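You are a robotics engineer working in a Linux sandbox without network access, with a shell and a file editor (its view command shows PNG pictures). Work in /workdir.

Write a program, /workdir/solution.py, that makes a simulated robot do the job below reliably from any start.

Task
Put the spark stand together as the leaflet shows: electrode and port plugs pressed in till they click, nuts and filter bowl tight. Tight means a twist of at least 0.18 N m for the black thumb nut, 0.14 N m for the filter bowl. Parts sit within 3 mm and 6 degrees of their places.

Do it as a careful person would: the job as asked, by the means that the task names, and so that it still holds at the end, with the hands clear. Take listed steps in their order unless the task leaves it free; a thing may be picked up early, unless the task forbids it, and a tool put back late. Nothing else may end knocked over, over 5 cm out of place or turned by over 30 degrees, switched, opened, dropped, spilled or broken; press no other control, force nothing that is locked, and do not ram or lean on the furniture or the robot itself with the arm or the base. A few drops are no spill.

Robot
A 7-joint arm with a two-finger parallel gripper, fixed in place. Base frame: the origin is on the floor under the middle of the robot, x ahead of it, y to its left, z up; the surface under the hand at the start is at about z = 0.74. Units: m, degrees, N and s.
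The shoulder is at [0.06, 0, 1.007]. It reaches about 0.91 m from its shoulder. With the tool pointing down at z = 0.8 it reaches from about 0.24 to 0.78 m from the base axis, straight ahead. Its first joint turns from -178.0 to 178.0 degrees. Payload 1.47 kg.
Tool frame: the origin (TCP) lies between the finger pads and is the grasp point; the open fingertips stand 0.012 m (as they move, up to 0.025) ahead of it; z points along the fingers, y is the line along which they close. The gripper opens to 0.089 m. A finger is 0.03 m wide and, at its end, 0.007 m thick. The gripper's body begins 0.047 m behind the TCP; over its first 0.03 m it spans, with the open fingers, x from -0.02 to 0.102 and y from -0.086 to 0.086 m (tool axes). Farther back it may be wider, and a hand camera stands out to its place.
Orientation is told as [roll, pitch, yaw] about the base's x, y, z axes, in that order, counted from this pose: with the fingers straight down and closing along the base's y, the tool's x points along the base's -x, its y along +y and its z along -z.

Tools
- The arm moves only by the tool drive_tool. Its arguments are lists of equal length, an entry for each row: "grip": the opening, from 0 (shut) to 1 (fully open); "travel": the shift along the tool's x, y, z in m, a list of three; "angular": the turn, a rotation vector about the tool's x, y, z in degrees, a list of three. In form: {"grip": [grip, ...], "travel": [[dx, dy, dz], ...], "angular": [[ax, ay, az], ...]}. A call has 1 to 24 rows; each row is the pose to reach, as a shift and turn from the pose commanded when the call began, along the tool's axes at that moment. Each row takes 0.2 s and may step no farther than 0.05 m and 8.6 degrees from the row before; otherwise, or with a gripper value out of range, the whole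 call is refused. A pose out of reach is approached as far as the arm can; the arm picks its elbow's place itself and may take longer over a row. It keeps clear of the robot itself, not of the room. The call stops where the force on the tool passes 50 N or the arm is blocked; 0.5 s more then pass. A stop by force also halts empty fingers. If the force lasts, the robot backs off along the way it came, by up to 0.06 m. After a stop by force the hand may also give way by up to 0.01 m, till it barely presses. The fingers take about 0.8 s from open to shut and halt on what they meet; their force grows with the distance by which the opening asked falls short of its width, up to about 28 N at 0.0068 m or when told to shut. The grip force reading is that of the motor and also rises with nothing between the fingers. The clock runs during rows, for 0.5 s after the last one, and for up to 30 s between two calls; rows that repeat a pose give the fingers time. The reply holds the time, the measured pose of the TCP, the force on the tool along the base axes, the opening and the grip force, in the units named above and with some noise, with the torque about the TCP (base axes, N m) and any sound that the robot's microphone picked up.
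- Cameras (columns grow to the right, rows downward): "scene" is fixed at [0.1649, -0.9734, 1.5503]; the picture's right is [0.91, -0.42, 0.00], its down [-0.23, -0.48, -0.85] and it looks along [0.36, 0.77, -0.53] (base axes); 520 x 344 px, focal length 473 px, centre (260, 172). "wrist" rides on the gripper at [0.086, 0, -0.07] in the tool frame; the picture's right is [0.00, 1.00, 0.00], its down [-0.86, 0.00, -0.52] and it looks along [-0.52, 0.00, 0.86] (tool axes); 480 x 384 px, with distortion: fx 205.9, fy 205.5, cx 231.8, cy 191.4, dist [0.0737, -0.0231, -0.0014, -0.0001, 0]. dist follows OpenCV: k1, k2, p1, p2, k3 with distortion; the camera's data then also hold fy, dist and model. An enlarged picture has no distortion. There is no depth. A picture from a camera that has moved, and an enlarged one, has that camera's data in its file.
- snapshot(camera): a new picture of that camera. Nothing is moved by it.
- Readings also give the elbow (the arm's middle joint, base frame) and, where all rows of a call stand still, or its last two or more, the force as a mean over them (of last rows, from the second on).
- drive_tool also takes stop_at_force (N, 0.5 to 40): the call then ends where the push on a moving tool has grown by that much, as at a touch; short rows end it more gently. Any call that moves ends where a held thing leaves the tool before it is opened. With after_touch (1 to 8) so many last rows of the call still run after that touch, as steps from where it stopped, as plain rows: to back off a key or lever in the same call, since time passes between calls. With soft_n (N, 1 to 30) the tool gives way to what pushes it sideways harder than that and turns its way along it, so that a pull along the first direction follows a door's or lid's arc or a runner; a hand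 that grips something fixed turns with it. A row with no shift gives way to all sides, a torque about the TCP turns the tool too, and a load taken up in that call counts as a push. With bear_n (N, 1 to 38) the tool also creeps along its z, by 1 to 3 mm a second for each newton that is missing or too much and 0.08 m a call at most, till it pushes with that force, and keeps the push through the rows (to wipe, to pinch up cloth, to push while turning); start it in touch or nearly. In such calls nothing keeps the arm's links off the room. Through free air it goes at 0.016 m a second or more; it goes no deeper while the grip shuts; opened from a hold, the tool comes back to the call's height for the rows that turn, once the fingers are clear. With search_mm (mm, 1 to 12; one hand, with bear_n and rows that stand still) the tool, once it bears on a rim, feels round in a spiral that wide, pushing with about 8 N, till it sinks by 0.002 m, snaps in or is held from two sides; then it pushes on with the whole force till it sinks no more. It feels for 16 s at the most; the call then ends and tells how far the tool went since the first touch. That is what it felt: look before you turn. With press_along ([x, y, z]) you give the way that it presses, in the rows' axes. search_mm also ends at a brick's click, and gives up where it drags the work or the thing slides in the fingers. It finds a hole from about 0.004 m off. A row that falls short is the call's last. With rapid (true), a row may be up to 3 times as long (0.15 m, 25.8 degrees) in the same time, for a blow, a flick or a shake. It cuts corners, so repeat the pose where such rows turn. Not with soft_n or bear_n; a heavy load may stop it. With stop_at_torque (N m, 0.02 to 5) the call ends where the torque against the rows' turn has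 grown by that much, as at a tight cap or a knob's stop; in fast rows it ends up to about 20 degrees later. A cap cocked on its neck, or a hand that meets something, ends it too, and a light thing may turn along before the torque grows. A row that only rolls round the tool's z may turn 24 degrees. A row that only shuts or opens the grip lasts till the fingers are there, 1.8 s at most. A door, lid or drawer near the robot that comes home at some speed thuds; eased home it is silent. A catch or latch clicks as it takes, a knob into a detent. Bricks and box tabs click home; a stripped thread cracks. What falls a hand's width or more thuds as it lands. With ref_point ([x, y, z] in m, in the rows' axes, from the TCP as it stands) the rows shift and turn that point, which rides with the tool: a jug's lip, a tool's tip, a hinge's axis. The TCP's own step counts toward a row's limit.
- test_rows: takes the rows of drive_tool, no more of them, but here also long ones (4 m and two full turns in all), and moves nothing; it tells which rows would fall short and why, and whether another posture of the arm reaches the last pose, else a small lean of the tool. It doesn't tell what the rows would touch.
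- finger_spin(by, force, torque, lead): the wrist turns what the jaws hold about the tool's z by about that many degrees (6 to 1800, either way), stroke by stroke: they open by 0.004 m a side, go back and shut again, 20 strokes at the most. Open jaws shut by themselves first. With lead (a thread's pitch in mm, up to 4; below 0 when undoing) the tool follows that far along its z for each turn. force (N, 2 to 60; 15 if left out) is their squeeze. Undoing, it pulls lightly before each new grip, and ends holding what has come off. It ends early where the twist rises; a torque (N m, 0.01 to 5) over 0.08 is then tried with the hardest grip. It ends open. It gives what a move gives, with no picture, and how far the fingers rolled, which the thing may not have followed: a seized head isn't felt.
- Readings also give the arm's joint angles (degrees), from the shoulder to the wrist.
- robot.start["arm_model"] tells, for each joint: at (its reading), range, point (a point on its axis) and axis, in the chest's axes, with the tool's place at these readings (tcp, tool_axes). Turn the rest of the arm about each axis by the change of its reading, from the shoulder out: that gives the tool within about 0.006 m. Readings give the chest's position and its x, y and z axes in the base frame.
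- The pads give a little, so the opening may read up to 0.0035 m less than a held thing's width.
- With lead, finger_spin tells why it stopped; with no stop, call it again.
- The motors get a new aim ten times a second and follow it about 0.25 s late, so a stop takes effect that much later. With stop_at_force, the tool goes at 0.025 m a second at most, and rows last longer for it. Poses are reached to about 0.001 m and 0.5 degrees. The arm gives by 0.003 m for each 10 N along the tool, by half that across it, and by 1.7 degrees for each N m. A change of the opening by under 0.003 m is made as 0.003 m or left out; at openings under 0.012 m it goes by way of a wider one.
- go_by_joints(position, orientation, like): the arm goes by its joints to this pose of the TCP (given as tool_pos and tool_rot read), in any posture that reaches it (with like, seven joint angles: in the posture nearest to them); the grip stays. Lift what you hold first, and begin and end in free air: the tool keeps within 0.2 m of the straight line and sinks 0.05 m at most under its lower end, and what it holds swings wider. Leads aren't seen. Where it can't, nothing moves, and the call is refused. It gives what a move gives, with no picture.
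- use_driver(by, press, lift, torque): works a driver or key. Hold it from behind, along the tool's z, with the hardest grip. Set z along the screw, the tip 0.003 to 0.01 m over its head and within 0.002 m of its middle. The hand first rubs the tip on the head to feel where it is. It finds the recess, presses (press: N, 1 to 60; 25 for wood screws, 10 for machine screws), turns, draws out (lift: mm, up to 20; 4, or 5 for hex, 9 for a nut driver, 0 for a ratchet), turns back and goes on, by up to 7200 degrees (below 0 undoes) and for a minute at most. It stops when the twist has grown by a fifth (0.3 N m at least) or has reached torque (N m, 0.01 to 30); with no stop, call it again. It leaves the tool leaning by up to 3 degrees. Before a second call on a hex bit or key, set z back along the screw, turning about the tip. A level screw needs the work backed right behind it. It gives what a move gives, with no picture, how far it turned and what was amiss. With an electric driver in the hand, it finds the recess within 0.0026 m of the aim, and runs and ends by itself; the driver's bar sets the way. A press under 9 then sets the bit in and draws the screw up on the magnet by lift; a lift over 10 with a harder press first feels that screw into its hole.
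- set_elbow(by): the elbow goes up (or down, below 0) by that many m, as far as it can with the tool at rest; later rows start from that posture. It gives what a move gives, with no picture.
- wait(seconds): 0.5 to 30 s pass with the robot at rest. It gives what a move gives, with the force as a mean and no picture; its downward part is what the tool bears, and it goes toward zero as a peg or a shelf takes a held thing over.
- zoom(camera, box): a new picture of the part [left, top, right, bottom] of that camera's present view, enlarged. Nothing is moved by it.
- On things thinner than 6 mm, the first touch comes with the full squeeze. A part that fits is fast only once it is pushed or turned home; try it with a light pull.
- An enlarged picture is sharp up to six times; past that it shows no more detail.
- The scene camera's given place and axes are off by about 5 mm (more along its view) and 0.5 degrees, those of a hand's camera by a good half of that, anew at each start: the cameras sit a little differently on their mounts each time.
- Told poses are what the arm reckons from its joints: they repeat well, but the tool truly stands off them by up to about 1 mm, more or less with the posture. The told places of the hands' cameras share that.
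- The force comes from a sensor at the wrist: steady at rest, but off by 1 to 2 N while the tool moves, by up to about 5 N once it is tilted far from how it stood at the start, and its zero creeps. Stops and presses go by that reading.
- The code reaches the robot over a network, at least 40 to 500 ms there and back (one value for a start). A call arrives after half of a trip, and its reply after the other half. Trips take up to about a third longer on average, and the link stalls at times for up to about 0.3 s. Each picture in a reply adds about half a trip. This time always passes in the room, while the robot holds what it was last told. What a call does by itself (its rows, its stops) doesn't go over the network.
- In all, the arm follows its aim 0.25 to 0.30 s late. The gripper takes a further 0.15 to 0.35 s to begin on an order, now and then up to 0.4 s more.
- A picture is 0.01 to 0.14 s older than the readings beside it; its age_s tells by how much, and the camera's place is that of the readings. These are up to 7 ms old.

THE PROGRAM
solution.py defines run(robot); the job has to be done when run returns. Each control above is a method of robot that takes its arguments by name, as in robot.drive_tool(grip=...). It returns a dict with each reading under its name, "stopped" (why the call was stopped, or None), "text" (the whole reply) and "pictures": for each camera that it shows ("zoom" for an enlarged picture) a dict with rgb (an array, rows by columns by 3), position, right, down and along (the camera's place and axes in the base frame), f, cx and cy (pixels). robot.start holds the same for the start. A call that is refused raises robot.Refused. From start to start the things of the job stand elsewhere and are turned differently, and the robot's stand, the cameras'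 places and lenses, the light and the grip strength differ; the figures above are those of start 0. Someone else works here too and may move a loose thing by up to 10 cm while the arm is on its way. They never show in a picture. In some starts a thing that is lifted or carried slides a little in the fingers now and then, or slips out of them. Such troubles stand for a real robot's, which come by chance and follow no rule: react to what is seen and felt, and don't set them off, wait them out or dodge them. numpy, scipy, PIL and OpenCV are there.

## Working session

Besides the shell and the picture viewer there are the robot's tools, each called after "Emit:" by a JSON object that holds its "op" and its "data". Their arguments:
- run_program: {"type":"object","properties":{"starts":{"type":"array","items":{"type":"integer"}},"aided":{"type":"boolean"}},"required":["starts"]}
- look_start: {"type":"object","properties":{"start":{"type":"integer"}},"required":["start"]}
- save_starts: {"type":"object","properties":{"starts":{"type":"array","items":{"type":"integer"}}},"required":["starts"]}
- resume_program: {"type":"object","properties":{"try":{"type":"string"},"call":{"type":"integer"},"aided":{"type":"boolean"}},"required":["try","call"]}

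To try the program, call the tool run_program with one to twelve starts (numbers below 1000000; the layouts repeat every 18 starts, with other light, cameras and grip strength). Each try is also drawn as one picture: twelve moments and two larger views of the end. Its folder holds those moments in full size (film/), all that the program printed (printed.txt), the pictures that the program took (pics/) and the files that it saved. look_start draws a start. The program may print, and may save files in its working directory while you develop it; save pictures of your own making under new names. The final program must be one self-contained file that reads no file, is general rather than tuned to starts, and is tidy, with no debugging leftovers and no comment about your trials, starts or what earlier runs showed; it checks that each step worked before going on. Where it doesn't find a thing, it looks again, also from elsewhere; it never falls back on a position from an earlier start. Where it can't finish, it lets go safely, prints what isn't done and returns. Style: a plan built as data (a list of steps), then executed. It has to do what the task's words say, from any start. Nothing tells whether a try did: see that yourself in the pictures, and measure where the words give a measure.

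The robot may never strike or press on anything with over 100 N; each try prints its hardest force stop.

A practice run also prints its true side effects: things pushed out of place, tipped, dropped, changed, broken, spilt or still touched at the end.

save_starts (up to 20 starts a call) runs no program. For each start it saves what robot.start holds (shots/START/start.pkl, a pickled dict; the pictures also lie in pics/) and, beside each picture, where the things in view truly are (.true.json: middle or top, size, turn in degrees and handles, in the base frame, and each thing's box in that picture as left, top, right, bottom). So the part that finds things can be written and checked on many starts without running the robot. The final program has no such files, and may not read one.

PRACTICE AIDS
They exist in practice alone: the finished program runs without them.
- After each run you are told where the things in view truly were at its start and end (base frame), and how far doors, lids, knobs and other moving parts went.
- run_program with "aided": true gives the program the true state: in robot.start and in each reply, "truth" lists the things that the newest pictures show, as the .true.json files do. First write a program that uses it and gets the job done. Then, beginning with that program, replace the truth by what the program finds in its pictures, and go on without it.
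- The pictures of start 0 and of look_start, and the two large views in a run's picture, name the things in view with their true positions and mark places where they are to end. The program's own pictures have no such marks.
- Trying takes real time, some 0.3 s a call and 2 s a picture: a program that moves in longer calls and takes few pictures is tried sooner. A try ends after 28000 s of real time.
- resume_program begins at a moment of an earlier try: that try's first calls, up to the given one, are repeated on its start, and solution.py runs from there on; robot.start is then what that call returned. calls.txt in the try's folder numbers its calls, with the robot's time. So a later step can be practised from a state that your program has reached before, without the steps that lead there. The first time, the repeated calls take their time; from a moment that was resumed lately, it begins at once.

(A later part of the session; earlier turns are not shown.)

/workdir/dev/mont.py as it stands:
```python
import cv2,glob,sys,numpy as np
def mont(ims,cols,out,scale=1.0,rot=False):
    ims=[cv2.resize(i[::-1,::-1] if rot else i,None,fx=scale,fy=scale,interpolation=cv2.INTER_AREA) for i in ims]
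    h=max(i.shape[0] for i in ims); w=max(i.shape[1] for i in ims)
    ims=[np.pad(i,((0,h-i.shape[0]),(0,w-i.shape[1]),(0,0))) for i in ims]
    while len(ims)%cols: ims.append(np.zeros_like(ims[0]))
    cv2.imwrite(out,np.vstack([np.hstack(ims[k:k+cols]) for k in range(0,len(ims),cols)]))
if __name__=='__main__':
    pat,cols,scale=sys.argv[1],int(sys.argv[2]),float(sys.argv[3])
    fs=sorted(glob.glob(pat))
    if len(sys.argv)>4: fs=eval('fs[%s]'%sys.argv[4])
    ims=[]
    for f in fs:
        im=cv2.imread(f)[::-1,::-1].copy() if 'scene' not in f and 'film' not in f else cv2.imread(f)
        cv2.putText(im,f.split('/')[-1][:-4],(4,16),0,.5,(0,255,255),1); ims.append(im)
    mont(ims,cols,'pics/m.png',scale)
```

View /workdir/pics/m.png

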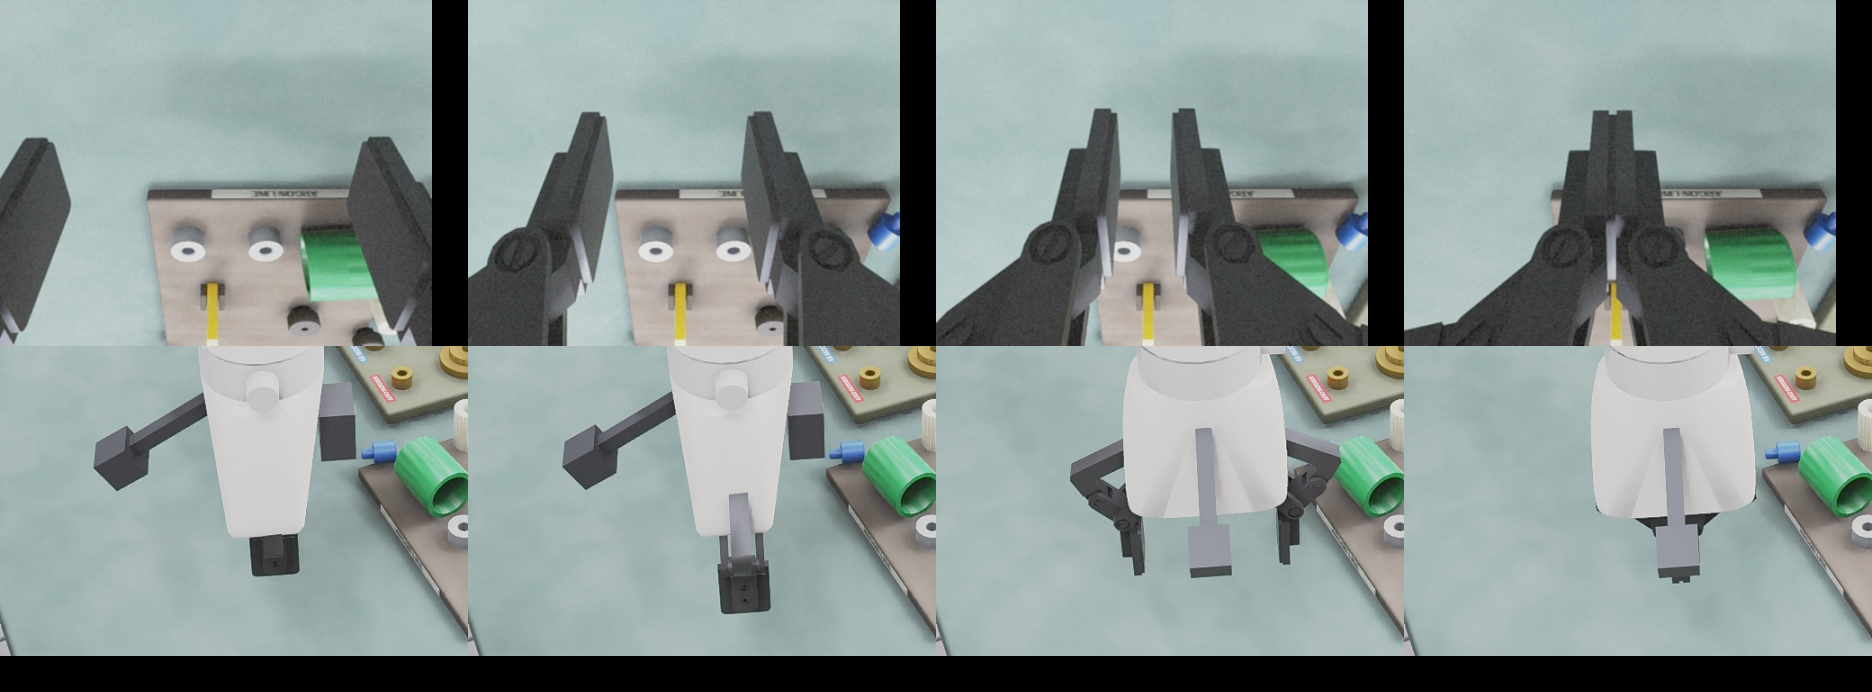

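```bash
cd /workdir; cat > dev/tri.py <<'E'
import pickle,numpy as np
L=pickle.load(open('runs/005_start0/looks.pkl','rb'))
def ray(k,x,y):
    p=L[k][1]; u=479-(x-480*(k%4)); v=383-(y-384*(k//4))
    d=p['along']+p['right']*(u+.5-p['cx'])/p['f']+p['down']*(v+.5-p['cy'])/p['f']
    return p['position'],d/np.linalg.norm(d)
def tri(*obs):
    A=np.zeros((3,3));b=np.zeros(3)
    for o in obs:
        c,d=ray(*o);M=np.eye(3)-np.outer(d,d);A+=M;b+=M@c
    X=np.linalg.solve(A,b)-[0.647,0.01,0.74]
    a=np.radians(-92);R=np.array([[np.cos(a),-np.sin(a),0],[np.sin(a),np.cos(a),0],[0,0,1]])
    return (R.T@X*1000).round(1)
print('hole',tri((4,246,595),(5,728,607),(6,1184,590)))
print('studR top',tri((4,421,540),(5,889,432),(6,1232,557)))
print('studL top',tri((4,72,528),(5,568,426),(3,1563,240)))
print('studR sh',tri((4,397,572),(5,876,524),(6,1229,637)))
print('block FR',tri((4,425,696),(5,932,676),(2,1177,195)))
print('block FL',tri((4,62,682),(5,520,667),(3,1525,305)))
print('block BR',tri((4,419,513),(5,895,556),(6,1346,713)))
print('block FRb',tri((1,729,207),(5,920,740),(0,246,213)))
print('slot BL',tri((7,1651,418),(8,216,847),(9,835,852)))
print('slot FR',tri((7,1754,669),(8,321,983),(9,618,986)))
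print('slot in BL',tri((7,1678,443),(8,240,857),(9,820,874)))
print('slot in FR',tri((7,1725,640),(8,290,964),(9,640,955)))
print('spig top',tri((10,1242,898),(11,1718,860),(12,279,1278)))
print('port',tri((13,673,1337),(14,1160,1294),(15,1641,1258)))
print('port2',tri((0,401,257),(1,899,225),(2,1182,349),(3,1787,99)))
print('lab in TL',tri((13,549,1433),(14,1025,1403),(15,1540,1245)))
print('lab in BR',tri((13,794,1497),(14,1288,1444),(15,1541,1426)))
print('lab out TL',tri((0,361,281),(1,863,258),(2,1147,326)))
print('lab out BR',tri((0,429,298),(1,947,274),(3,1821,99)))
print('white TL',tri((0,78,242),(1,547,227),(2,1114,97)))
print('white BR',tri((0,240,269),(1,721,248),(2,1127,208),(3,1745,209)))
print('base FL',tri((0,38,292),(2,1071,88),(3,1469,332)))
E
python3 dev/tri.py
```

```text
hole [-49.6  12.8  44.3]
studR top [-10.8  12.4  98.9]
studL top [-88.2  11.4  98.1]
studR sh [-10.5  12.6  72.6]
block FR [  6.4 -14.1  37. ]
block FL [-103.9    1.5   46.8]
block BR [ 2.9 40.2 45.3]
block FRb [  4.7 -13.2  17.8]
slot BL [23.7 42.5 40.3]
slot FR [40.9  1.8 40.6]
slot in BL [28.1 38.2 40.7]
slot in FR [36.4  6.2 40.9]
spig top [90.2 23.9 47.5]
port [ 34.4 -39.6  32.6]
port2 [ 91.9 -39.8  33.1]
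lab in TL [ 14.7 -52.5  20.7]
lab in BR [ 53.8 -61.7  21.4]
lab out TL [ 72.9 -51.9  21.1]
lab out BR [112.5 -62.8  22.1]
white TL [-96.4 -35.1  21.7]
white BR [  0.9 -45.2  20.1]
base FL [-97.9 -35.8  79.1]
```

```bash
mkdir -p /workdir/src; cd /workdir/src; cat > 10_geom.py <<'E'
# ---------------------------------------------------------------------------
# Geometry. All lengths are mm, all angles degrees; poses are 4 x 4 matrices.
# ---------------------------------------------------------------------------

X, Y, Z = np.eye(3)
TOOL_DOWN = np.diag([-1.0, 1.0, -1.0])


def unit(v):
    v = np.asarray(v, float)
    return v / np.maximum(np.linalg.norm(v, axis=-1, keepdims=True), 1e-12)


def norm(v):
    return float(np.linalg.norm(v))


def turn(vector):
    """Rotation matrix of a rotation vector."""
    return cv2.Rodrigues(np.radians(np.asarray(vector, float)))[0]


def turn_of(matrix):
    """Rotation vector of a rotation matrix."""
    return Rotation.from_matrix(matrix[:3, :3]).as_rotvec(degrees=True)


def pose(at=(0, 0, 0), axes=None):
    result = np.eye(4)
    result[:3, 3] = at
    if axes is not None:
        result[:3, :3] = axes
    return result


def inverse(p):
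    return pose(-p[:3, :3].T @ p[:3, 3], p[:3, :3].T)


def carry(p, points):
    return np.asarray(points, float) @ p[:3, :3].T + p[:3, 3]


def shifted(p, by):
    return pose(p[:3, 3] + by, p[:3, :3])


def nudged(p, step):
    """The pose shifted by step[:3] and turned about its own origin by step[3:6]."""
    return pose(p[:3, 3] + step[:3], turn(step[3:6]) @ p[:3, :3])


def heading(degrees):
    return np.array([math.cos(math.radians(degrees)), math.sin(math.radians(degrees)), 0.0])


def bearing(v):
    return math.degrees(math.atan2(v[1], v[0]))


def wrapped(degrees, period=360.0):
    return (degrees + period / 2) % period - period / 2


def angle_between(a, b):
    return math.degrees(math.acos(np.clip(unit(a) @ unit(b), -1, 1)))


def swing(a, b):
    """The smallest rotation that takes direction a to direction b."""
    axis = np.cross(a, b)
    if norm(axis) < 1e-9:
        axis = np.cross(a, X if abs(unit(a)[0]) < 0.9 else Y)
    return turn(unit(axis) * angle_between(a, b))


def hand_axes(yaw, lean=0.0):
    """Tool axes: fingers down, the camera behind them as seen along yaw; lean lifts the camera."""
    return turn(Z * yaw) @ turn(Y * lean) @ TOOL_DOWN


class Lathe:
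    """A turned solid, given by its outline of (radius, height) from bottom to top."""

    def __init__(self, outline, at=(0, 0, 0)):
        self.radii, self.heights = np.array(outline, float).T
        self.at = np.array(at, float)

    def holds(self, points, margin):
        p = points - self.at
        height = p[..., 2]
        radius = np.interp(height, self.heights, self.radii) - margin
        return ((p[..., 0] ** 2 + p[..., 1] ** 2 < radius ** 2)
                & (height > self.heights[0] + margin) & (height < self.heights[-1] - margin))

    def edges(self, eye, spacing):
        """Points and tangents along the rims and along the outline as seen from the eye."""
        eye = eye - self.at
        rings = list(zip(self.radii, self.heights))
        points, tangents = [], []
        for r, h in rings:
            a = np.linspace(0, 2 * np.pi, max(8, int(6.28 * r / spacing)), endpoint=False)
            points.append(np.c_[r * np.cos(a), r * np.sin(a), np.full(len(a), h)])
            tangents.append(np.c_[-np.sin(a), np.cos(a), np.zeros(len(a))])
        for (r0, h0), (r1, h1) in zip(rings, rings[1:]):
            if h1 - h0 < 2.0:
                continue
            cosine = (r0 + (r1 - r0) * (eye[2] - h0) / (h1 - h0)) / max(norm(eye[:2]), 1e-6)
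            if abs(cosine) < 0.95:
                for side in (-1, 1):
                    out = heading(bearing(eye) + side * math.degrees(math.acos(cosine)))
                    line = segment(r0 * out + h0 * Z, r1 * out + h1 * Z, spacing)
                    points.append(line[0])
                    tangents.append(line[1])
        return np.vstack(points) + self.at, np.vstack(tangents)

    def skin(self, spacing):
        """Points spread over the surface."""
        rings = [(0.0, self.heights[0]), *zip(self.radii, self.heights), (0.0, self.heights[-1])]
        points = []
        for start, end in zip(np.array(rings), np.array(rings[1:])):
            for r, h in np.linspace(start, end, int(norm(end - start) / spacing) + 1, endpoint=False):
                a = np.linspace(0, 2 * np.pi, int(6.28 * r / spacing) + 1, endpoint=False)
                points.append(np.c_[r * np.cos(a), r * np.sin(a), np.full(len(a), h)])
        return np.vstack(points) + self.at


class Box:
    """A block between two opposite corners; a flat one is a printed label."""

    def __init__(self, low, high):
        self.low, self.high = np.array(low, float), np.array(high, float)

    def holds(self, points, margin):
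        return ((points > self.low + margin) & (points < self.high - margin)).all(-1)

    def corners(self):
        return np.array(list(itertools.product(*zip(self.low, self.high))))

    def edges(self, eye, spacing):
        corners = self.corners()
        flat = self.low[2] == self.high[2]
        lines = [segment(corners[i], corners[i + step], spacing)
                 for i in range(8) for step in (1, 2, 4)
                 if not i & step and not (flat and (step == 1 or i & 1))]
        return np.vstack([line[0] for line in lines]), np.vstack([line[1] for line in lines])

    def skin(self, spacing):
        ticks = [np.linspace(a, b, int((b - a) / spacing) + 2) for a, b in zip(self.low, self.high)]
        grid = np.stack(np.meshgrid(*ticks), -1).reshape(-1, 3)
        return grid[~self.holds(grid, 1e-6)]


def segment(start, end, spacing):
    count = max(1, int(norm(end - start) / spacing))
    share = (np.arange(count)[:, None] + 0.5) / count
    return start + share * (end - start), np.tile(unit(end - start), (count, 1))


class Shape:
    """Solids less holes. Plain solids hide and obstruct, but their edges are not looked for."""

    def __init__(self, solids, holes=(), plain=()):
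        self.solids, self.holes, self.plain = list(solids), list(holes), list(plain)
        self.points = np.vstack([s.skin(4.0) for s in self.solids + self.plain])
        self.reach = float(np.linalg.norm(self.points, axis=1).max())

    def holds(self, points, margin=0.0):
        inside = np.any([s.holds(points, margin) for s in self.solids + self.plain], 0)
        for hole in self.holes:
            inside &= ~hole.holds(points, -abs(margin))
        return inside

    def edges(self, eye, spacing):
        """The edge points that the eye sees, with their tangents."""
        found = [s.edges(eye, spacing) for s in self.solids + self.holes]
        points, tangents = np.vstack([f[0] for f in found]), np.vstack([f[1] for f in found])
        steps = np.r_[0.0, 0.5, 1.0, 1.5, np.arange(2.0, min(2 * self.reach, 120.0), 2.0)]
        rays = points[:, None] + unit(eye - points)[:, None] * steps[:, None]
        seen = ~self.holds(rays, 0.12).any(1)
        return points[seen], tangents[seen]
E
cat > 00_head.py <<'E'
"""Puts the spark stand together as its leaflet shows."""

import itertools
import math
from dataclasses import dataclass, field

import cv2
import numpy as np
from scipy.spatial.transform import Rotation

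E
cd ..; cat > dev/measure.py <<'E'
import pickle,sys
exec(open('src/00_head.py').read()); exec(open('src/10_geom.py').read())
from scipy.ndimage import map_coordinates
class V:
    def __init__(s,p):
        s.rgb=p['rgb']; s.img=cv2.GaussianBlur(np.sqrt(p['rgb'].astype(np.float32)+8)*16,(0,0),0.9)
        R=np.c_[p['right'],p['down'],p['along']]; u,_,vt=np.linalg.svd(R)
        s.told=pose(np.array(p['position'])*1000,u@vt); s.f=p['f']; s.c=np.array([p['cx'],p['cy']])-OFF
    def px(s,P): return P[:,:2]/P[:,2:]*s.f+s.c
OFF=0.5
def match(v,uv,n,w):
    ts=np.arange(-w-1,w+1.01,0.5); t=np.c_[-n[:,1],n[:,0]]
    acc=0
    for k in (-2,0,2):
        q=(uv[:,None]+n[:,None]*ts[:,None]+t[:,None]*k).astype(np.float32)
        acc=acc+cv2.remap(v.img,q[...,0],q[...,1],cv2.INTER_LINEAR,borderMode=cv2.BORDER_REPLICATE)
    g=np.linalg.norm(acc[:,2:]-acc[:,:-2],axis=-1)/3; ts=ts[1:-1]
    pk=(g[:,1:-1]>=g[:,:-2])&(g[:,1:-1]>g[:,2:])
    sc=np.where(pk,np.minimum(g[:,1:-1],15)*np.exp(-.5*(ts[1:-1]/(w*.6))**2),0)
    i=sc.argmax(1)+1; r=np.arange(len(uv))
    a,b,c=g[r,i-1],g[r,i],g[r,i+1]
    off=ts[i]+0.25*(a-c)/np.minimum(a-2*b+c,-1e-6)
    return off,np.where(sc.max(1)>0,b,0)
def solve(build,D,sig,camfrom,views,wins,draw=None,quiet=False):
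    """build(D)->Shape ; camfrom(D,k)->pose of model in camera k"""
    keys=[k for k in D if sig.get(k,sig['*'])>0]; D0=dict(D); D=dict(D)
    S=np.array([sig.get(k,sig['*']) for k in keys])
    for wmm in wins:
        sh=build(D); terms=[]
        for k,v in enumerate(views):
            T=camfrom(D,k); eye=inverse(T)[:3,3]; ppm=v.f/norm(eye); sp=max(1.0,6/ppm)
            prims=[]
            for j,s in enumerate(sh.solids+sh.holes):
                P,Tn=s.edges(eye,sp)
                steps=np.r_[0,.5,1,1.5,np.arange(2,100,1.5)]
                ok=~sh.holds(P[:,None]+unit(eye-P)[:,None]*steps[:,None],0.12).any(1)
                uv=v.px(carry(T,P)); d=v.px(carry(T,P+Tn*.1))-uv
                ok&=(uv>4).all(1)&(uv<[475,379]).all(1)&(np.linalg.norm(d,axis=1)>0.02*ppm)
                if not ok.any(): continue
                t=unit(d[ok]); n=np.c_[-t[:,1],t[:,0]]
                off,st=match(v,uv[ok],n,max(1.5,wmm*ppm))
                prims.append((j,ok,uv[ok]+n*off[:,None],n,np.clip((st-2)/8,0,1),len(P),P[ok]))
            terms.append((eye,sp,ppm,prims))
        def res(Dx):
            s2=build(Dx); al=s2.solids+s2.holes; out=[]
            for k,(eye,sp,ppm,prims) in enumerate(terms):
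                T=camfrom(Dx,k)
                for j,ok,e,n,w,N,P0 in prims:
                    P=al[j].edges(eye,sp)[0]
                    P=P[ok] if len(P)==N else P0
                    out.append(((views[k].px(carry(T,P))-e)*n).sum(1)/ppm)
            return np.concatenate(out)
        W=np.concatenate([p[4] for t in terms for p in t[3]])
        r0=res(D); J=np.array([(res({**D,k:D[k]+1e-4})-r0)/1e-4 for k in keys]).T
        x=np.zeros(len(keys)); dp=np.array([D[k]-D0[k] for k in keys])
        for it in range(8):
            r=r0+J@x; w=W/(1+(r/(wmm*.35))**2)/0.3**2
            x=np.linalg.solve(J.T@(J*w[:,None])+np.diag(1/S**2),-J.T@(w*r0)-dp/S**2)
        for k,d in zip(keys,x): D[k]+=d
        if not quiet: print(wmm,len(r),np.median(abs(r[W>.5])).round(3),end=' | ')
    if draw:
        ims=[]; sh=build(D)
        for k,v in enumerate(views):
            T=camfrom(D,k); eye=inverse(T)[:3,3]; im=v.rgb[...,::-1].copy()
            for u in v.px(carry(T,sh.edges(eye,max(.5,5*norm(eye)/v.f))[0])):
                if 0<=u[0]<479 and 0<=u[1]<383: cv2.circle(im,(int(u[0]*16),int(u[1]*16)),14,(255,0,255),-1,cv2.LINE_AA,4)
            ims.append(im[::-1,::-1])
        draw.extend(ims) if isinstance(draw,list) else None
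    return D
def cal(D): return pose([D['cx'],D['cy'],D['cz']],turn([D['ca'],D['cb'],D['cc']]))
E
cat > dev/mbase.py <<'E'
exec(open('dev/measure.py').read())
from mont import mont
L=pickle.load(open('runs/005_start0/looks.pkl','rb'))
views=[V(l[1]) for l in L if l[0] in('base','det')]
D=dict(bx=-50,by=12,top=16,bz=40,bl=55,bw=27,hr=15.5,hz=24,sd=39,sr=4.2,sz=68,tr=3,tz=95,
 slx=32,sly=22,sll=8.5,slw=20.5,slz=36,sil=4.3,siw=16.3,fx=90,fy=24,fr=25,fz=24,f2r=16.5,f2z=32,f3r=4.5,f3z=44,
 p1=34,p2=92,py=-40,pr=9,pz=28,pc=5,l1=34,l2=92,ly=-57,ll=20,lw=5,wx=-48,wy=-40,wl=49,ww=5,
 x=647,y=10,z=740,yaw=-92,cx=0,cy=0,cz=0,ca=0,cb=0,cc=0)
def build(D):
    g=type('G',(),D)
    def bx(x,y,l,w,z0,z1): return Box((x-l,y-w,z0),(x+l,y+w,z1))
    so=[bx(0,0,125,70,0,g.top),bx(g.bx,g.by,g.bl,g.bw,g.top,g.bz),bx(g.slx,g.sly,g.sll,g.slw,g.top,g.slz),
      Lathe([(g.fr,g.top),(g.fr,g.fz),(g.f2r,g.fz),(g.f2r,g.f2z),(g.f3r,g.f2z),(g.f3r,g.f3z-1.5),(g.f3r-1,g.f3z)],(g.fx,g.fy,0))]
    so+=[Lathe([(g.sr,g.bz),(g.sr,g.sz),(g.tr,g.sz),(g.tr,g.tz-1),(g.tr-.6,g.tz)],(g.bx+s*g.sd,g.by,0)) for s in(-1,1)]
    so+=[Lathe([(g.pr,g.top),(g.pr,g.pz)],(p,g.py,0)) for p in (g.p1,g.p2)]
    so+=[bx(p,g.ly,g.ll,g.lw,g.top+.2,g.top+.2) for p in (g.l1,g.l2)]+[bx(g.wx,g.wy,g.wl,g.ww,g.top+.2,g.top+.2)]
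    ho=[Lathe([(g.hr,g.hz),(g.hr,g.bz)],(g.bx,g.by,0)),bx(g.slx,g.sly,g.sil,g.siw,g.top,g.slz)]
    ho+=[Lathe([(g.pc-.9,g.top),(g.pc-.9,g.pz-.9),(g.pc,g.pz)],(p,g.py,0)) for p in (g.p1,g.p2)]
    s=Shape.__new__(Shape); s.solids=so; s.holes=ho; s.plain=[]; s.reach=150
    return s
def cf(D,k):
    T=inverse(views[k].told@cal(D))@pose([D['x'],D['y'],D['z']],turn(Z*D['yaw']))
    if f'v{k}0' in D: T=T@pose([D[f'v{k}{i}'] for i in range(3)])
    return T
if __name__=='__main__':
    fix={'*':0,'x':2,'y':2,'z':.01,'yaw':1,'cx':3,'cy':3,'cz':3,'ca':.4,'cb':.4,'cc':.4}
    D=solve(build,D,fix,cf,views,[6,4,3,2])
    print({k:round(float(v),2) for k,v in D.items() if k in fix})
    dr=[0]
    D=solve(build,D,{**fix,'*':2},cf,views,[3,2,2,1.5,1,.7,.5],dr)
    print({k:round(float(v),2) for k,v in D.items()})
    pickle.dump(D,open('dev/baseD.pkl','wb'))
    mont([dr[1:][i] for i in (0,1,2,5,6,7,9,11,15)],3,'pics/m.png',1.1)
E
time PYTHONPATH=dev python3 dev/mbase.py
```

```text
Traceback (most recent call last):
  File "/workdir/dev/mbase.py", line 1, in <module>
    exec(open('dev/measure.py').read())
    ~~~~^^^^^^^^^^^^^^^^^^^^^^^^^^^^^^^
  File "<string>", line 2, in <module>
  File "<string>", line 7, in <module>
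ModuleNotFoundError: No module named 'cv2'

real	0m0.051s
user	0m0.042s
sys	0m0.004s
```

View /workdir/pics/m.png

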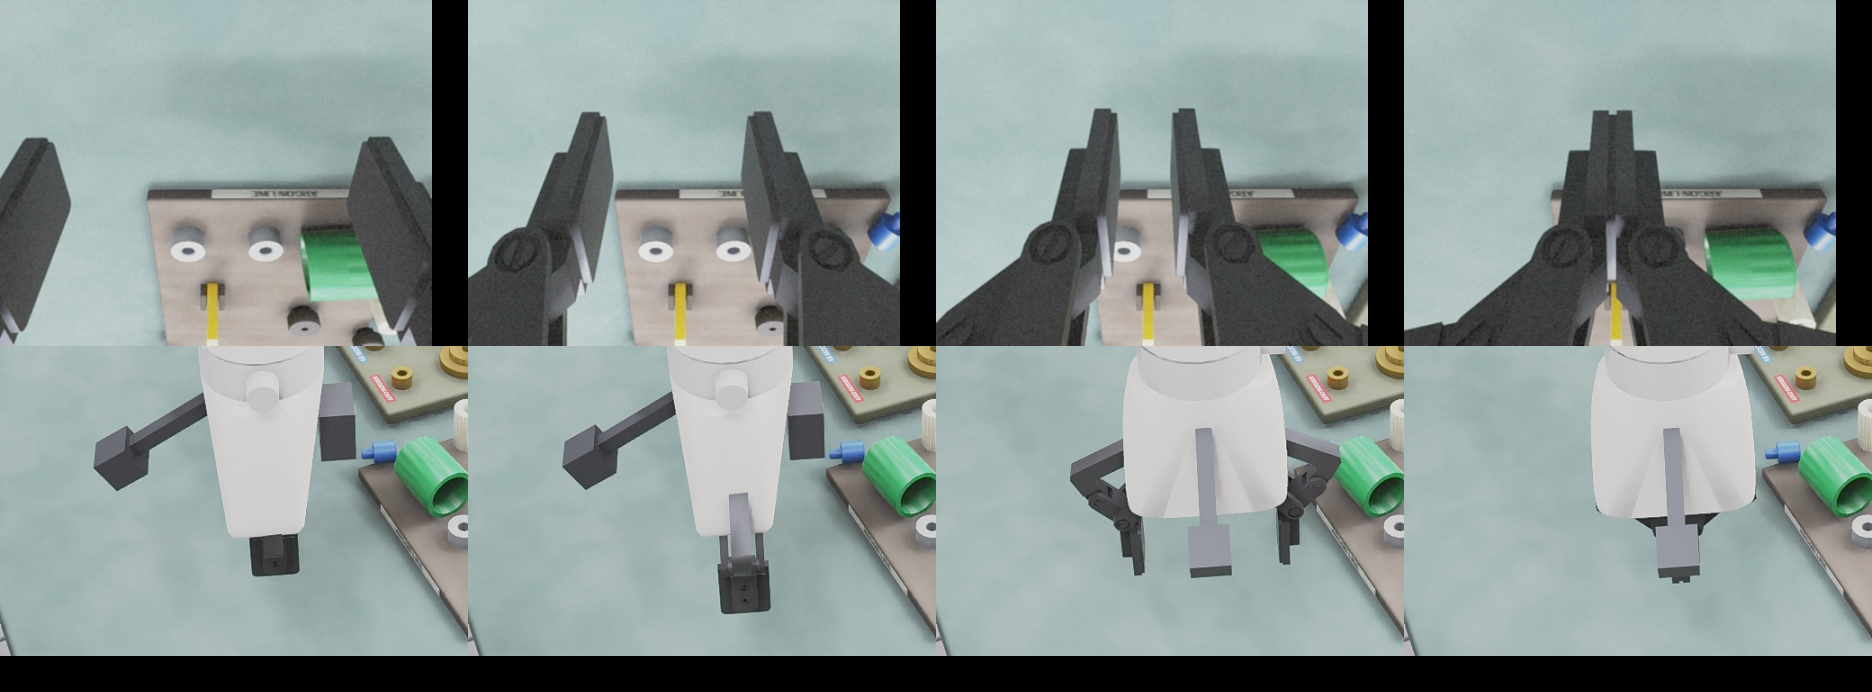

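```bash
cd /workdir; time python3 dev/mbase.py
```

```text
6 9401 1.201 | 4 9383 0.917 | 3 9410 0.678 | 2 9378 0.547 | {'x': 645.26, 'y': 11.81, 'z': 740.04, 'yaw': -92.0, 'cx': 2.04, 'cy': -3.52, 'cz': 1.43, 'ca': 0.06, 'cb': 0.13, 'cc': 0.03}
3 9362 0.192 | 2 9234 0.168 | 2 9248 0.176 | 1.5 9275 0.169 | 1 9274 0.153 | 0.7 9269 0.142 | 0.5 9251 0.133 | {'bx': -51.43, 'by': 11.35, 'top': 16.87, 'bz': 40.52, 'bl': 53.83, 'bw': 28.82, 'hr': 15.15, 'hz': 23.02, 'sd': 40.02, 'sr': 4.33, 'sz': 69.07, 'tr': 2.84, 'tz': 96.19, 'slx': 30.59, 'sly': 21.26, 'sll': 8.87, 'slw': 20.76, 'slz': 36.7, 'sil': 4.31, 'siw': 16.28, 'fx': 88.65, 'fy': 23.35, 'fr': 23.74, 'fz': 24.25, 'f2r': 15.37, 'f2z': 31.89, 'f3r': 4.45, 'f3z': 43.62, 'p1': 32.64, 'p2': 92.63, 'py': -40.61, 'pr': 9.02, 'pz': 28.81, 'pc': 5.01, 'l1': 32.62, 'l2': 92.7, 'ly': -58.6, 'll': 20.06, 'lw': 4.59, 'wx': -51.41, 'wy': -41.99, 'wl': 50.23, 'ww': 4.59, 'x': 646.01, 'y': 10.2, 'z': 740.04, 'yaw': -92.15, 'cx': 1.49, 'cy': -3.14, 'cz': -2.4, 'ca': 0.08, 'cb': 0.25, 'cc': 0.13}
real	0m25.422s
user	0m25.964s
sys	0m0.351s
```

View /workdir/pics/m.png

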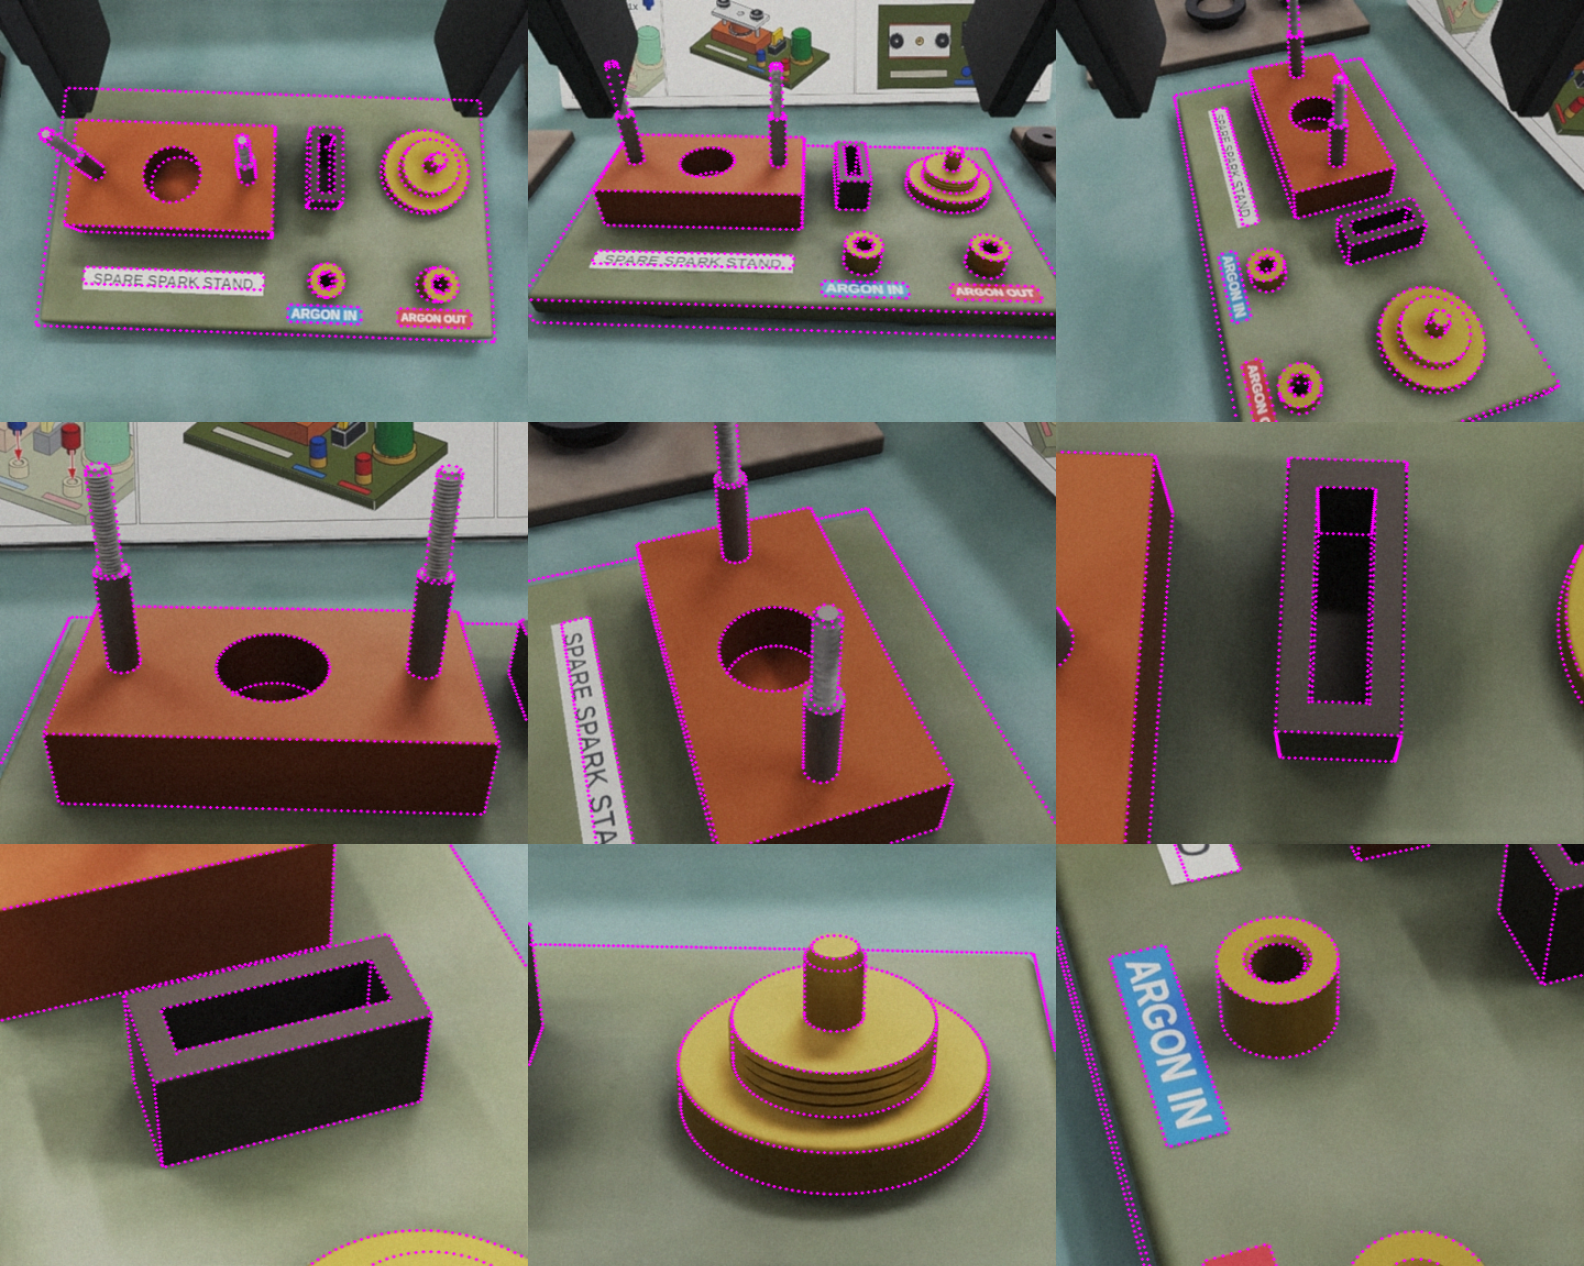

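```bash
cd /workdir; cat > dev/mbase2.py <<'E'
__name__='x'
exec(open('dev/mbase.py').read())
D=pickle.load(open('dev/baseD.pkl','rb'))
D.update(wy=-43,ww=6,L=124.5,Wd=69.5)
b0=build
def build(D):
    s=b0(D); s.solids[0]=Box((-D['L']+D['ox'],-D['Wd']+D['oy'],D['z0']),(D['L']+D['ox'],D['Wd']+D['oy'],D['top'])); return s
D.update(ox=0,oy=0,z0=0)
for k in range(len(views)):
    for i in range(3): D[f'v{k}{i}']=0
sig={'*':2,'z':2,'bx':0,'by':0,'bz':0,'cx':3,'cy':3,'cz':3,'ca':.4,'cb':.4,'cc':.4}
sig.update({k:.3 for k in D if k[0]=='v'})
for k in 'bx slx fx p1 p2 l1 l2 wx'.split(): D[k]-=.57
for k in 'by sly fy py ly wy'.split(): D[k]+=.65
for k in 'top bz hz sz tz slz fz f2z f3z pz'.split(): D[k]-=.52
D['z']+=.52; D['x']-=.65;D['y']-=.57
D=solve(build,D,sig,cf,views,[2,1.5,1,.7,.5,.4])
print({k:round(float(v),2) for k,v in D.items() if k[0]!='v'})
print(np.array([[D[f'v{k}{i}'] for k in range(len(views))] for i in range(3)]).round(2))
pickle.dump(D,open('dev/baseD2.pkl','wb'))
E
time python3 dev/mbase2.py
```

```text
2 9280 0.124 | 1.5 9311 0.121 | 1 9319 0.113 | 0.7 9317 0.108 | 0.5 9316 0.102 | 0.4 9320 0.096 | {'bx': -52.0, 'by': 12.0, 'top': 16.4, 'bz': 40.0, 'bl': 53.8, 'bw': 28.82, 'hr': 15.18, 'hz': 22.5, 'sd': 40.01, 'sr': 4.34, 'sz': 68.53, 'tr': 2.86, 'tz': 95.58, 'slx': 30.0, 'sly': 21.95, 'sll': 8.87, 'slw': 20.76, 'slz': 36.23, 'sil': 4.31, 'siw': 16.26, 'fx': 87.99, 'fy': 23.94, 'fr': 23.69, 'fz': 24.03, 'f2r': 15.21, 'f2z': 31.51, 'f3r': 4.43, 'f3z': 43.38, 'p1': 32.0, 'p2': 91.98, 'py': -40.03, 'pr': 9.01, 'pz': 28.38, 'pc': 5.03, 'l1': 31.98, 'l2': 92.07, 'ly': -58.0, 'll': 20.06, 'lw': 4.58, 'wx': -52.03, 'wy': -43.0, 'wl': 50.18, 'ww': 6.21, 'x': 645.39, 'y': 9.54, 'z': 740.51, 'yaw': -92.15, 'cx': 1.68, 'cy': -3.25, 'cz': -2.29, 'ca': 0.04, 'cb': 0.18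, 'cc': 0.1, 'L': 123.88, 'Wd': 69.3, 'ox': 0.41, 'oy': 1.38, 'z0': -1.21}
[[ 0.11  0.   -0.02 -0.07  0.18 -0.18 -0.1  -0.02 -0.09 -0.03 -0.08 -0.12
   0.45  0.09 -0.11 -0.01]
 [ 0.05  0.29  0.05 -0.22  0.21 -0.15 -0.08 -0.21  0.12 -0.08  0.03 -0.09
  -0.12 -0.04  0.05  0.16]
 [-0.11 -0.02 -0.09 -0.01  0.08  0.14  0.11  0.21 -0.02  0.03 -0.45 -0.03
   0.23 -0.06 -0.05  0.03]]
real	0m22.462s
user	0m23.338s
sys	0m0.092s
```

```bash
cd /workdir; cat > dev/mparts.py <<'E'
exec(open('dev/measure.py').read())
from mont import mont
C=cal(pickle.load(open('dev/baseD2.pkl','rb')))
L=pickle.load(open('runs/004_start0/looks.pkl','rb'))
def S(so,ho=()):
    s=Shape.__new__(Shape); s.solids=so; s.holes=list(ho); s.plain=[]; s.reach=150; return s
M={
'ceramic insulator':(dict(r=15,c=1,cz=1.5,h=34,i=6.3,ic=7.3,iz=1),lambda g:S([Lathe([(g.r-g.c,0),(g.r,g.cz),(g.r,g.h-g.cz),(g.r-g.c,g.h)])],[Lathe([(g.i,0),(g.i,g.h-g.iz),(g.ic,g.h)])]),(540,353,750),0,0),
'brass electrode':(dict(r=6,h=45,t=3,th=48,tt=.8,H=51,a=16,ah=0,b=10.5,bh=14,bi=7.3),lambda g:S([Lathe([(g.r,0),(g.r,g.h),(g.t,g.h),(g.t,g.th),(g.tt,g.H)]),Lathe([(g.a,-4),(g.a,g.ah),(g.b,g.ah),(g.b,g.bh)])]),(562,230,754),0,0),
'sealing ring':(dict(r=24.5,h=5,i=15.5,ic=16.5,iz=1),lambda g:S([Lathe([(g.r,0),(g.r,g.h)])],[Lathe([(g.i,0),(g.i,g.h-g.iz),(g.ic,g.h)])]),(632,233,760),0,0),
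'copper chamber ring':(dict(r=20.5,h=24,i=15.5,ic=16.5,iz=1),lambda g:S([Lathe([(g.r,0),(g.r,g.h)])],[Lathe([(g.i,0),(g.i,g.h-g.iz),(g.ic,g.h)])]),(634,328,750),0,0),
'sample table plate':(dict(l=53,w=26,h=8,i=6.5,j=3.3,d=40),lambda g:S([Box((-g.l,-g.w,0),(g.l,g.w,g.h))],[Lathe([(r,0),(r,g.h)],(x,0,0)) for x,r in((0,g.i),(g.d,g.j),(-g.d,g.j))]),(710,277,760),-91,0),
'window slide':(dict(l=4,w=16,h=42,a=4.5,b=10.5,c=12,d=12),lambda g:S([Box((-g.l,-g.w,0),(g.l,g.w,g.h)),Box((g.a,-g.c,0),(g.b,g.c,g.d)),Box((-g.b,-g.c,0),(-g.a,g.c,g.d))]),(640,-300,750),-90,0),
'filter cartridge':(dict(r=11.6,h=36,i=4.8),lambda g:S([Lathe([(g.r,0),(g.r,g.h)])],[Lathe([(g.i,0),(g.i,g.h)])]),(620,-167,750),0,0),
'black thumb nut':(dict(r=13,h=15,b=8,bh=5,i=3.2),lambda g:S([Lathe([(g.b,0),(g.b,g.bh),(g.r,g.bh),(g.r,g.h)])],[Lathe([(g.i,0),(g.i,g.h)])]),(712,-158,750),0,0),
'filter bowl':(dict(r=21,h=53,c=17,ch=49),lambda g:S([Lathe([(g.r,0),(g.r,g.ch),(g.c,g.h)])]),(563,-236.4,771),94,90),
'blue port plug':(dict(r=9,h=28,s=4,sh=10,c=3,ch=2),lambda g:S([Lathe([(g.c,0),(g.s,g.ch),(g.s,g.sh),(g.r,g.sh),(g.r,g.h)])]),(530.7,-151.7,759),-18,90),
'plug stand':(dict(r=12,h=12,i=4.3,ic=5.2),lambda g:S([Lathe([(g.r,0),(g.r,g.h)])],[Lathe([(g.i,0),(g.i,g.h-1),(g.ic,g.h)])]),(565,-262,750),0,0),
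}
dr=[0]
for n,(D,b,P,yaw,tilt) in M.items():
    views=[V(l[1]) for l in L if l[0]==n]
    ks=list(D)
    D.update(x=P[0]-1.2,y=P[1]-.4,z=P[2]+.3,yaw=yaw)
    build=lambda D:b(type('G',(),D))
    def cf(D,k): return inverse(views[k].told@C)@pose([D['x'],D['y'],D['z']],turn(Z*D['yaw'])@turn(Y*tilt))
    fix={'*':0,'x':2,'y':2,'z':.2,'yaw':2 if yaw else 0}
    D=solve(build,D,fix,cf,views,[3,2,1.5],quiet=True)
    D=solve(build,D,{**fix,'*':1,'h':1 if 'elec' in n else 0,'H':0},cf,views,[1.5,1,1,.7,.5],dr,quiet=True)
    print(n,{k:round(float(v),2) for k,v in D.items()})
mont(dr[1:],5,'pics/m.png',.8)
E
time python3 dev/mparts.py
```

```text
ceramic insulator {'r': 15.04, 'c': 1.17, 'cz': 2.01, 'h': 34.0, 'i': 6.18, 'ic': 7.19, 'iz': 1.81, 'x': 540.03, 'y': 353.39, 'z': 750.89, 'yaw': 0.0}
brass electrode {'r': 5.88, 'h': 45.03, 't': 2.97, 'th': 47.63, 'tt': 0.74, 'H': 51.0, 'a': 15.97, 'ah': 0.05, 'b': 10.99, 'bh': 14.01, 'bi': 7.3, 'x': 562.38, 'y': 229.75, 'z': 754.71, 'yaw': 0.0}
sealing ring {'r': 25.02, 'h': 5.0, 'i': 15.58, 'ic': 16.35, 'iz': 0.87, 'x': 632.76, 'y': 233.39, 'z': 760.71, 'yaw': 0.0}
copper chamber ring {'r': 20.83, 'h': 24.0, 'i': 15.37, 'ic': 16.38, 'iz': 1.05, 'x': 633.62, 'y': 328.05, 'z': 751.69, 'yaw': 0.0}
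sample table plate {'l': 53.12, 'w': 25.88, 'h': 8.0, 'i': 6.72, 'j': 3.38, 'd': 40.24, 'x': 711.27, 'y': 277.34, 'z': 760.02, 'yaw': -91.14}
window slide {'l': 3.94, 'w': 15.93, 'h': 42.0, 'a': 4.18, 'b': 9.99, 'c': 11.61, 'd': 9.48, 'x': 641.08, 'y': -300.86, 'z': 750.21, 'yaw': -90.42}
filter cartridge {'r': 11.82, 'h': 36.0, 'i': 5.04, 'x': 619.95, 'y': -167.29, 'z': 750.87, 'yaw': 0.0}
black thumb nut {'r': 13.05, 'h': 15.0, 'b': 8.53, 'bh': 4.92, 'i': 3.2, 'x': 712.03, 'y': -158.36, 'z': 750.89, 'yaw': 0.0}
filter bowl {'r': 21.05, 'h': 53.0, 'c': 18.23, 'ch': 48.78, 'x': 560.26, 'y': -236.15, 'z': 772.4, 'yaw': 93.5}
blue port plug {'r': 8.91, 'h': 28.0, 's': 4.08, 'sh': 10.0, 'c': 2.98, 'ch': 2.0, 'x': 530.25, 'y': -151.78, 'z': 759.65, 'yaw': -17.99}
plug stand {'r': 12.05, 'h': 12.0, 'i': 4.69, 'ic': 5.48, 'x': 564.85, 'y': -262.41, 'z': 750.87, 'yaw': 0.0}
real	0m1.603s
user	0m1.675s
sys	0m0.078s
```

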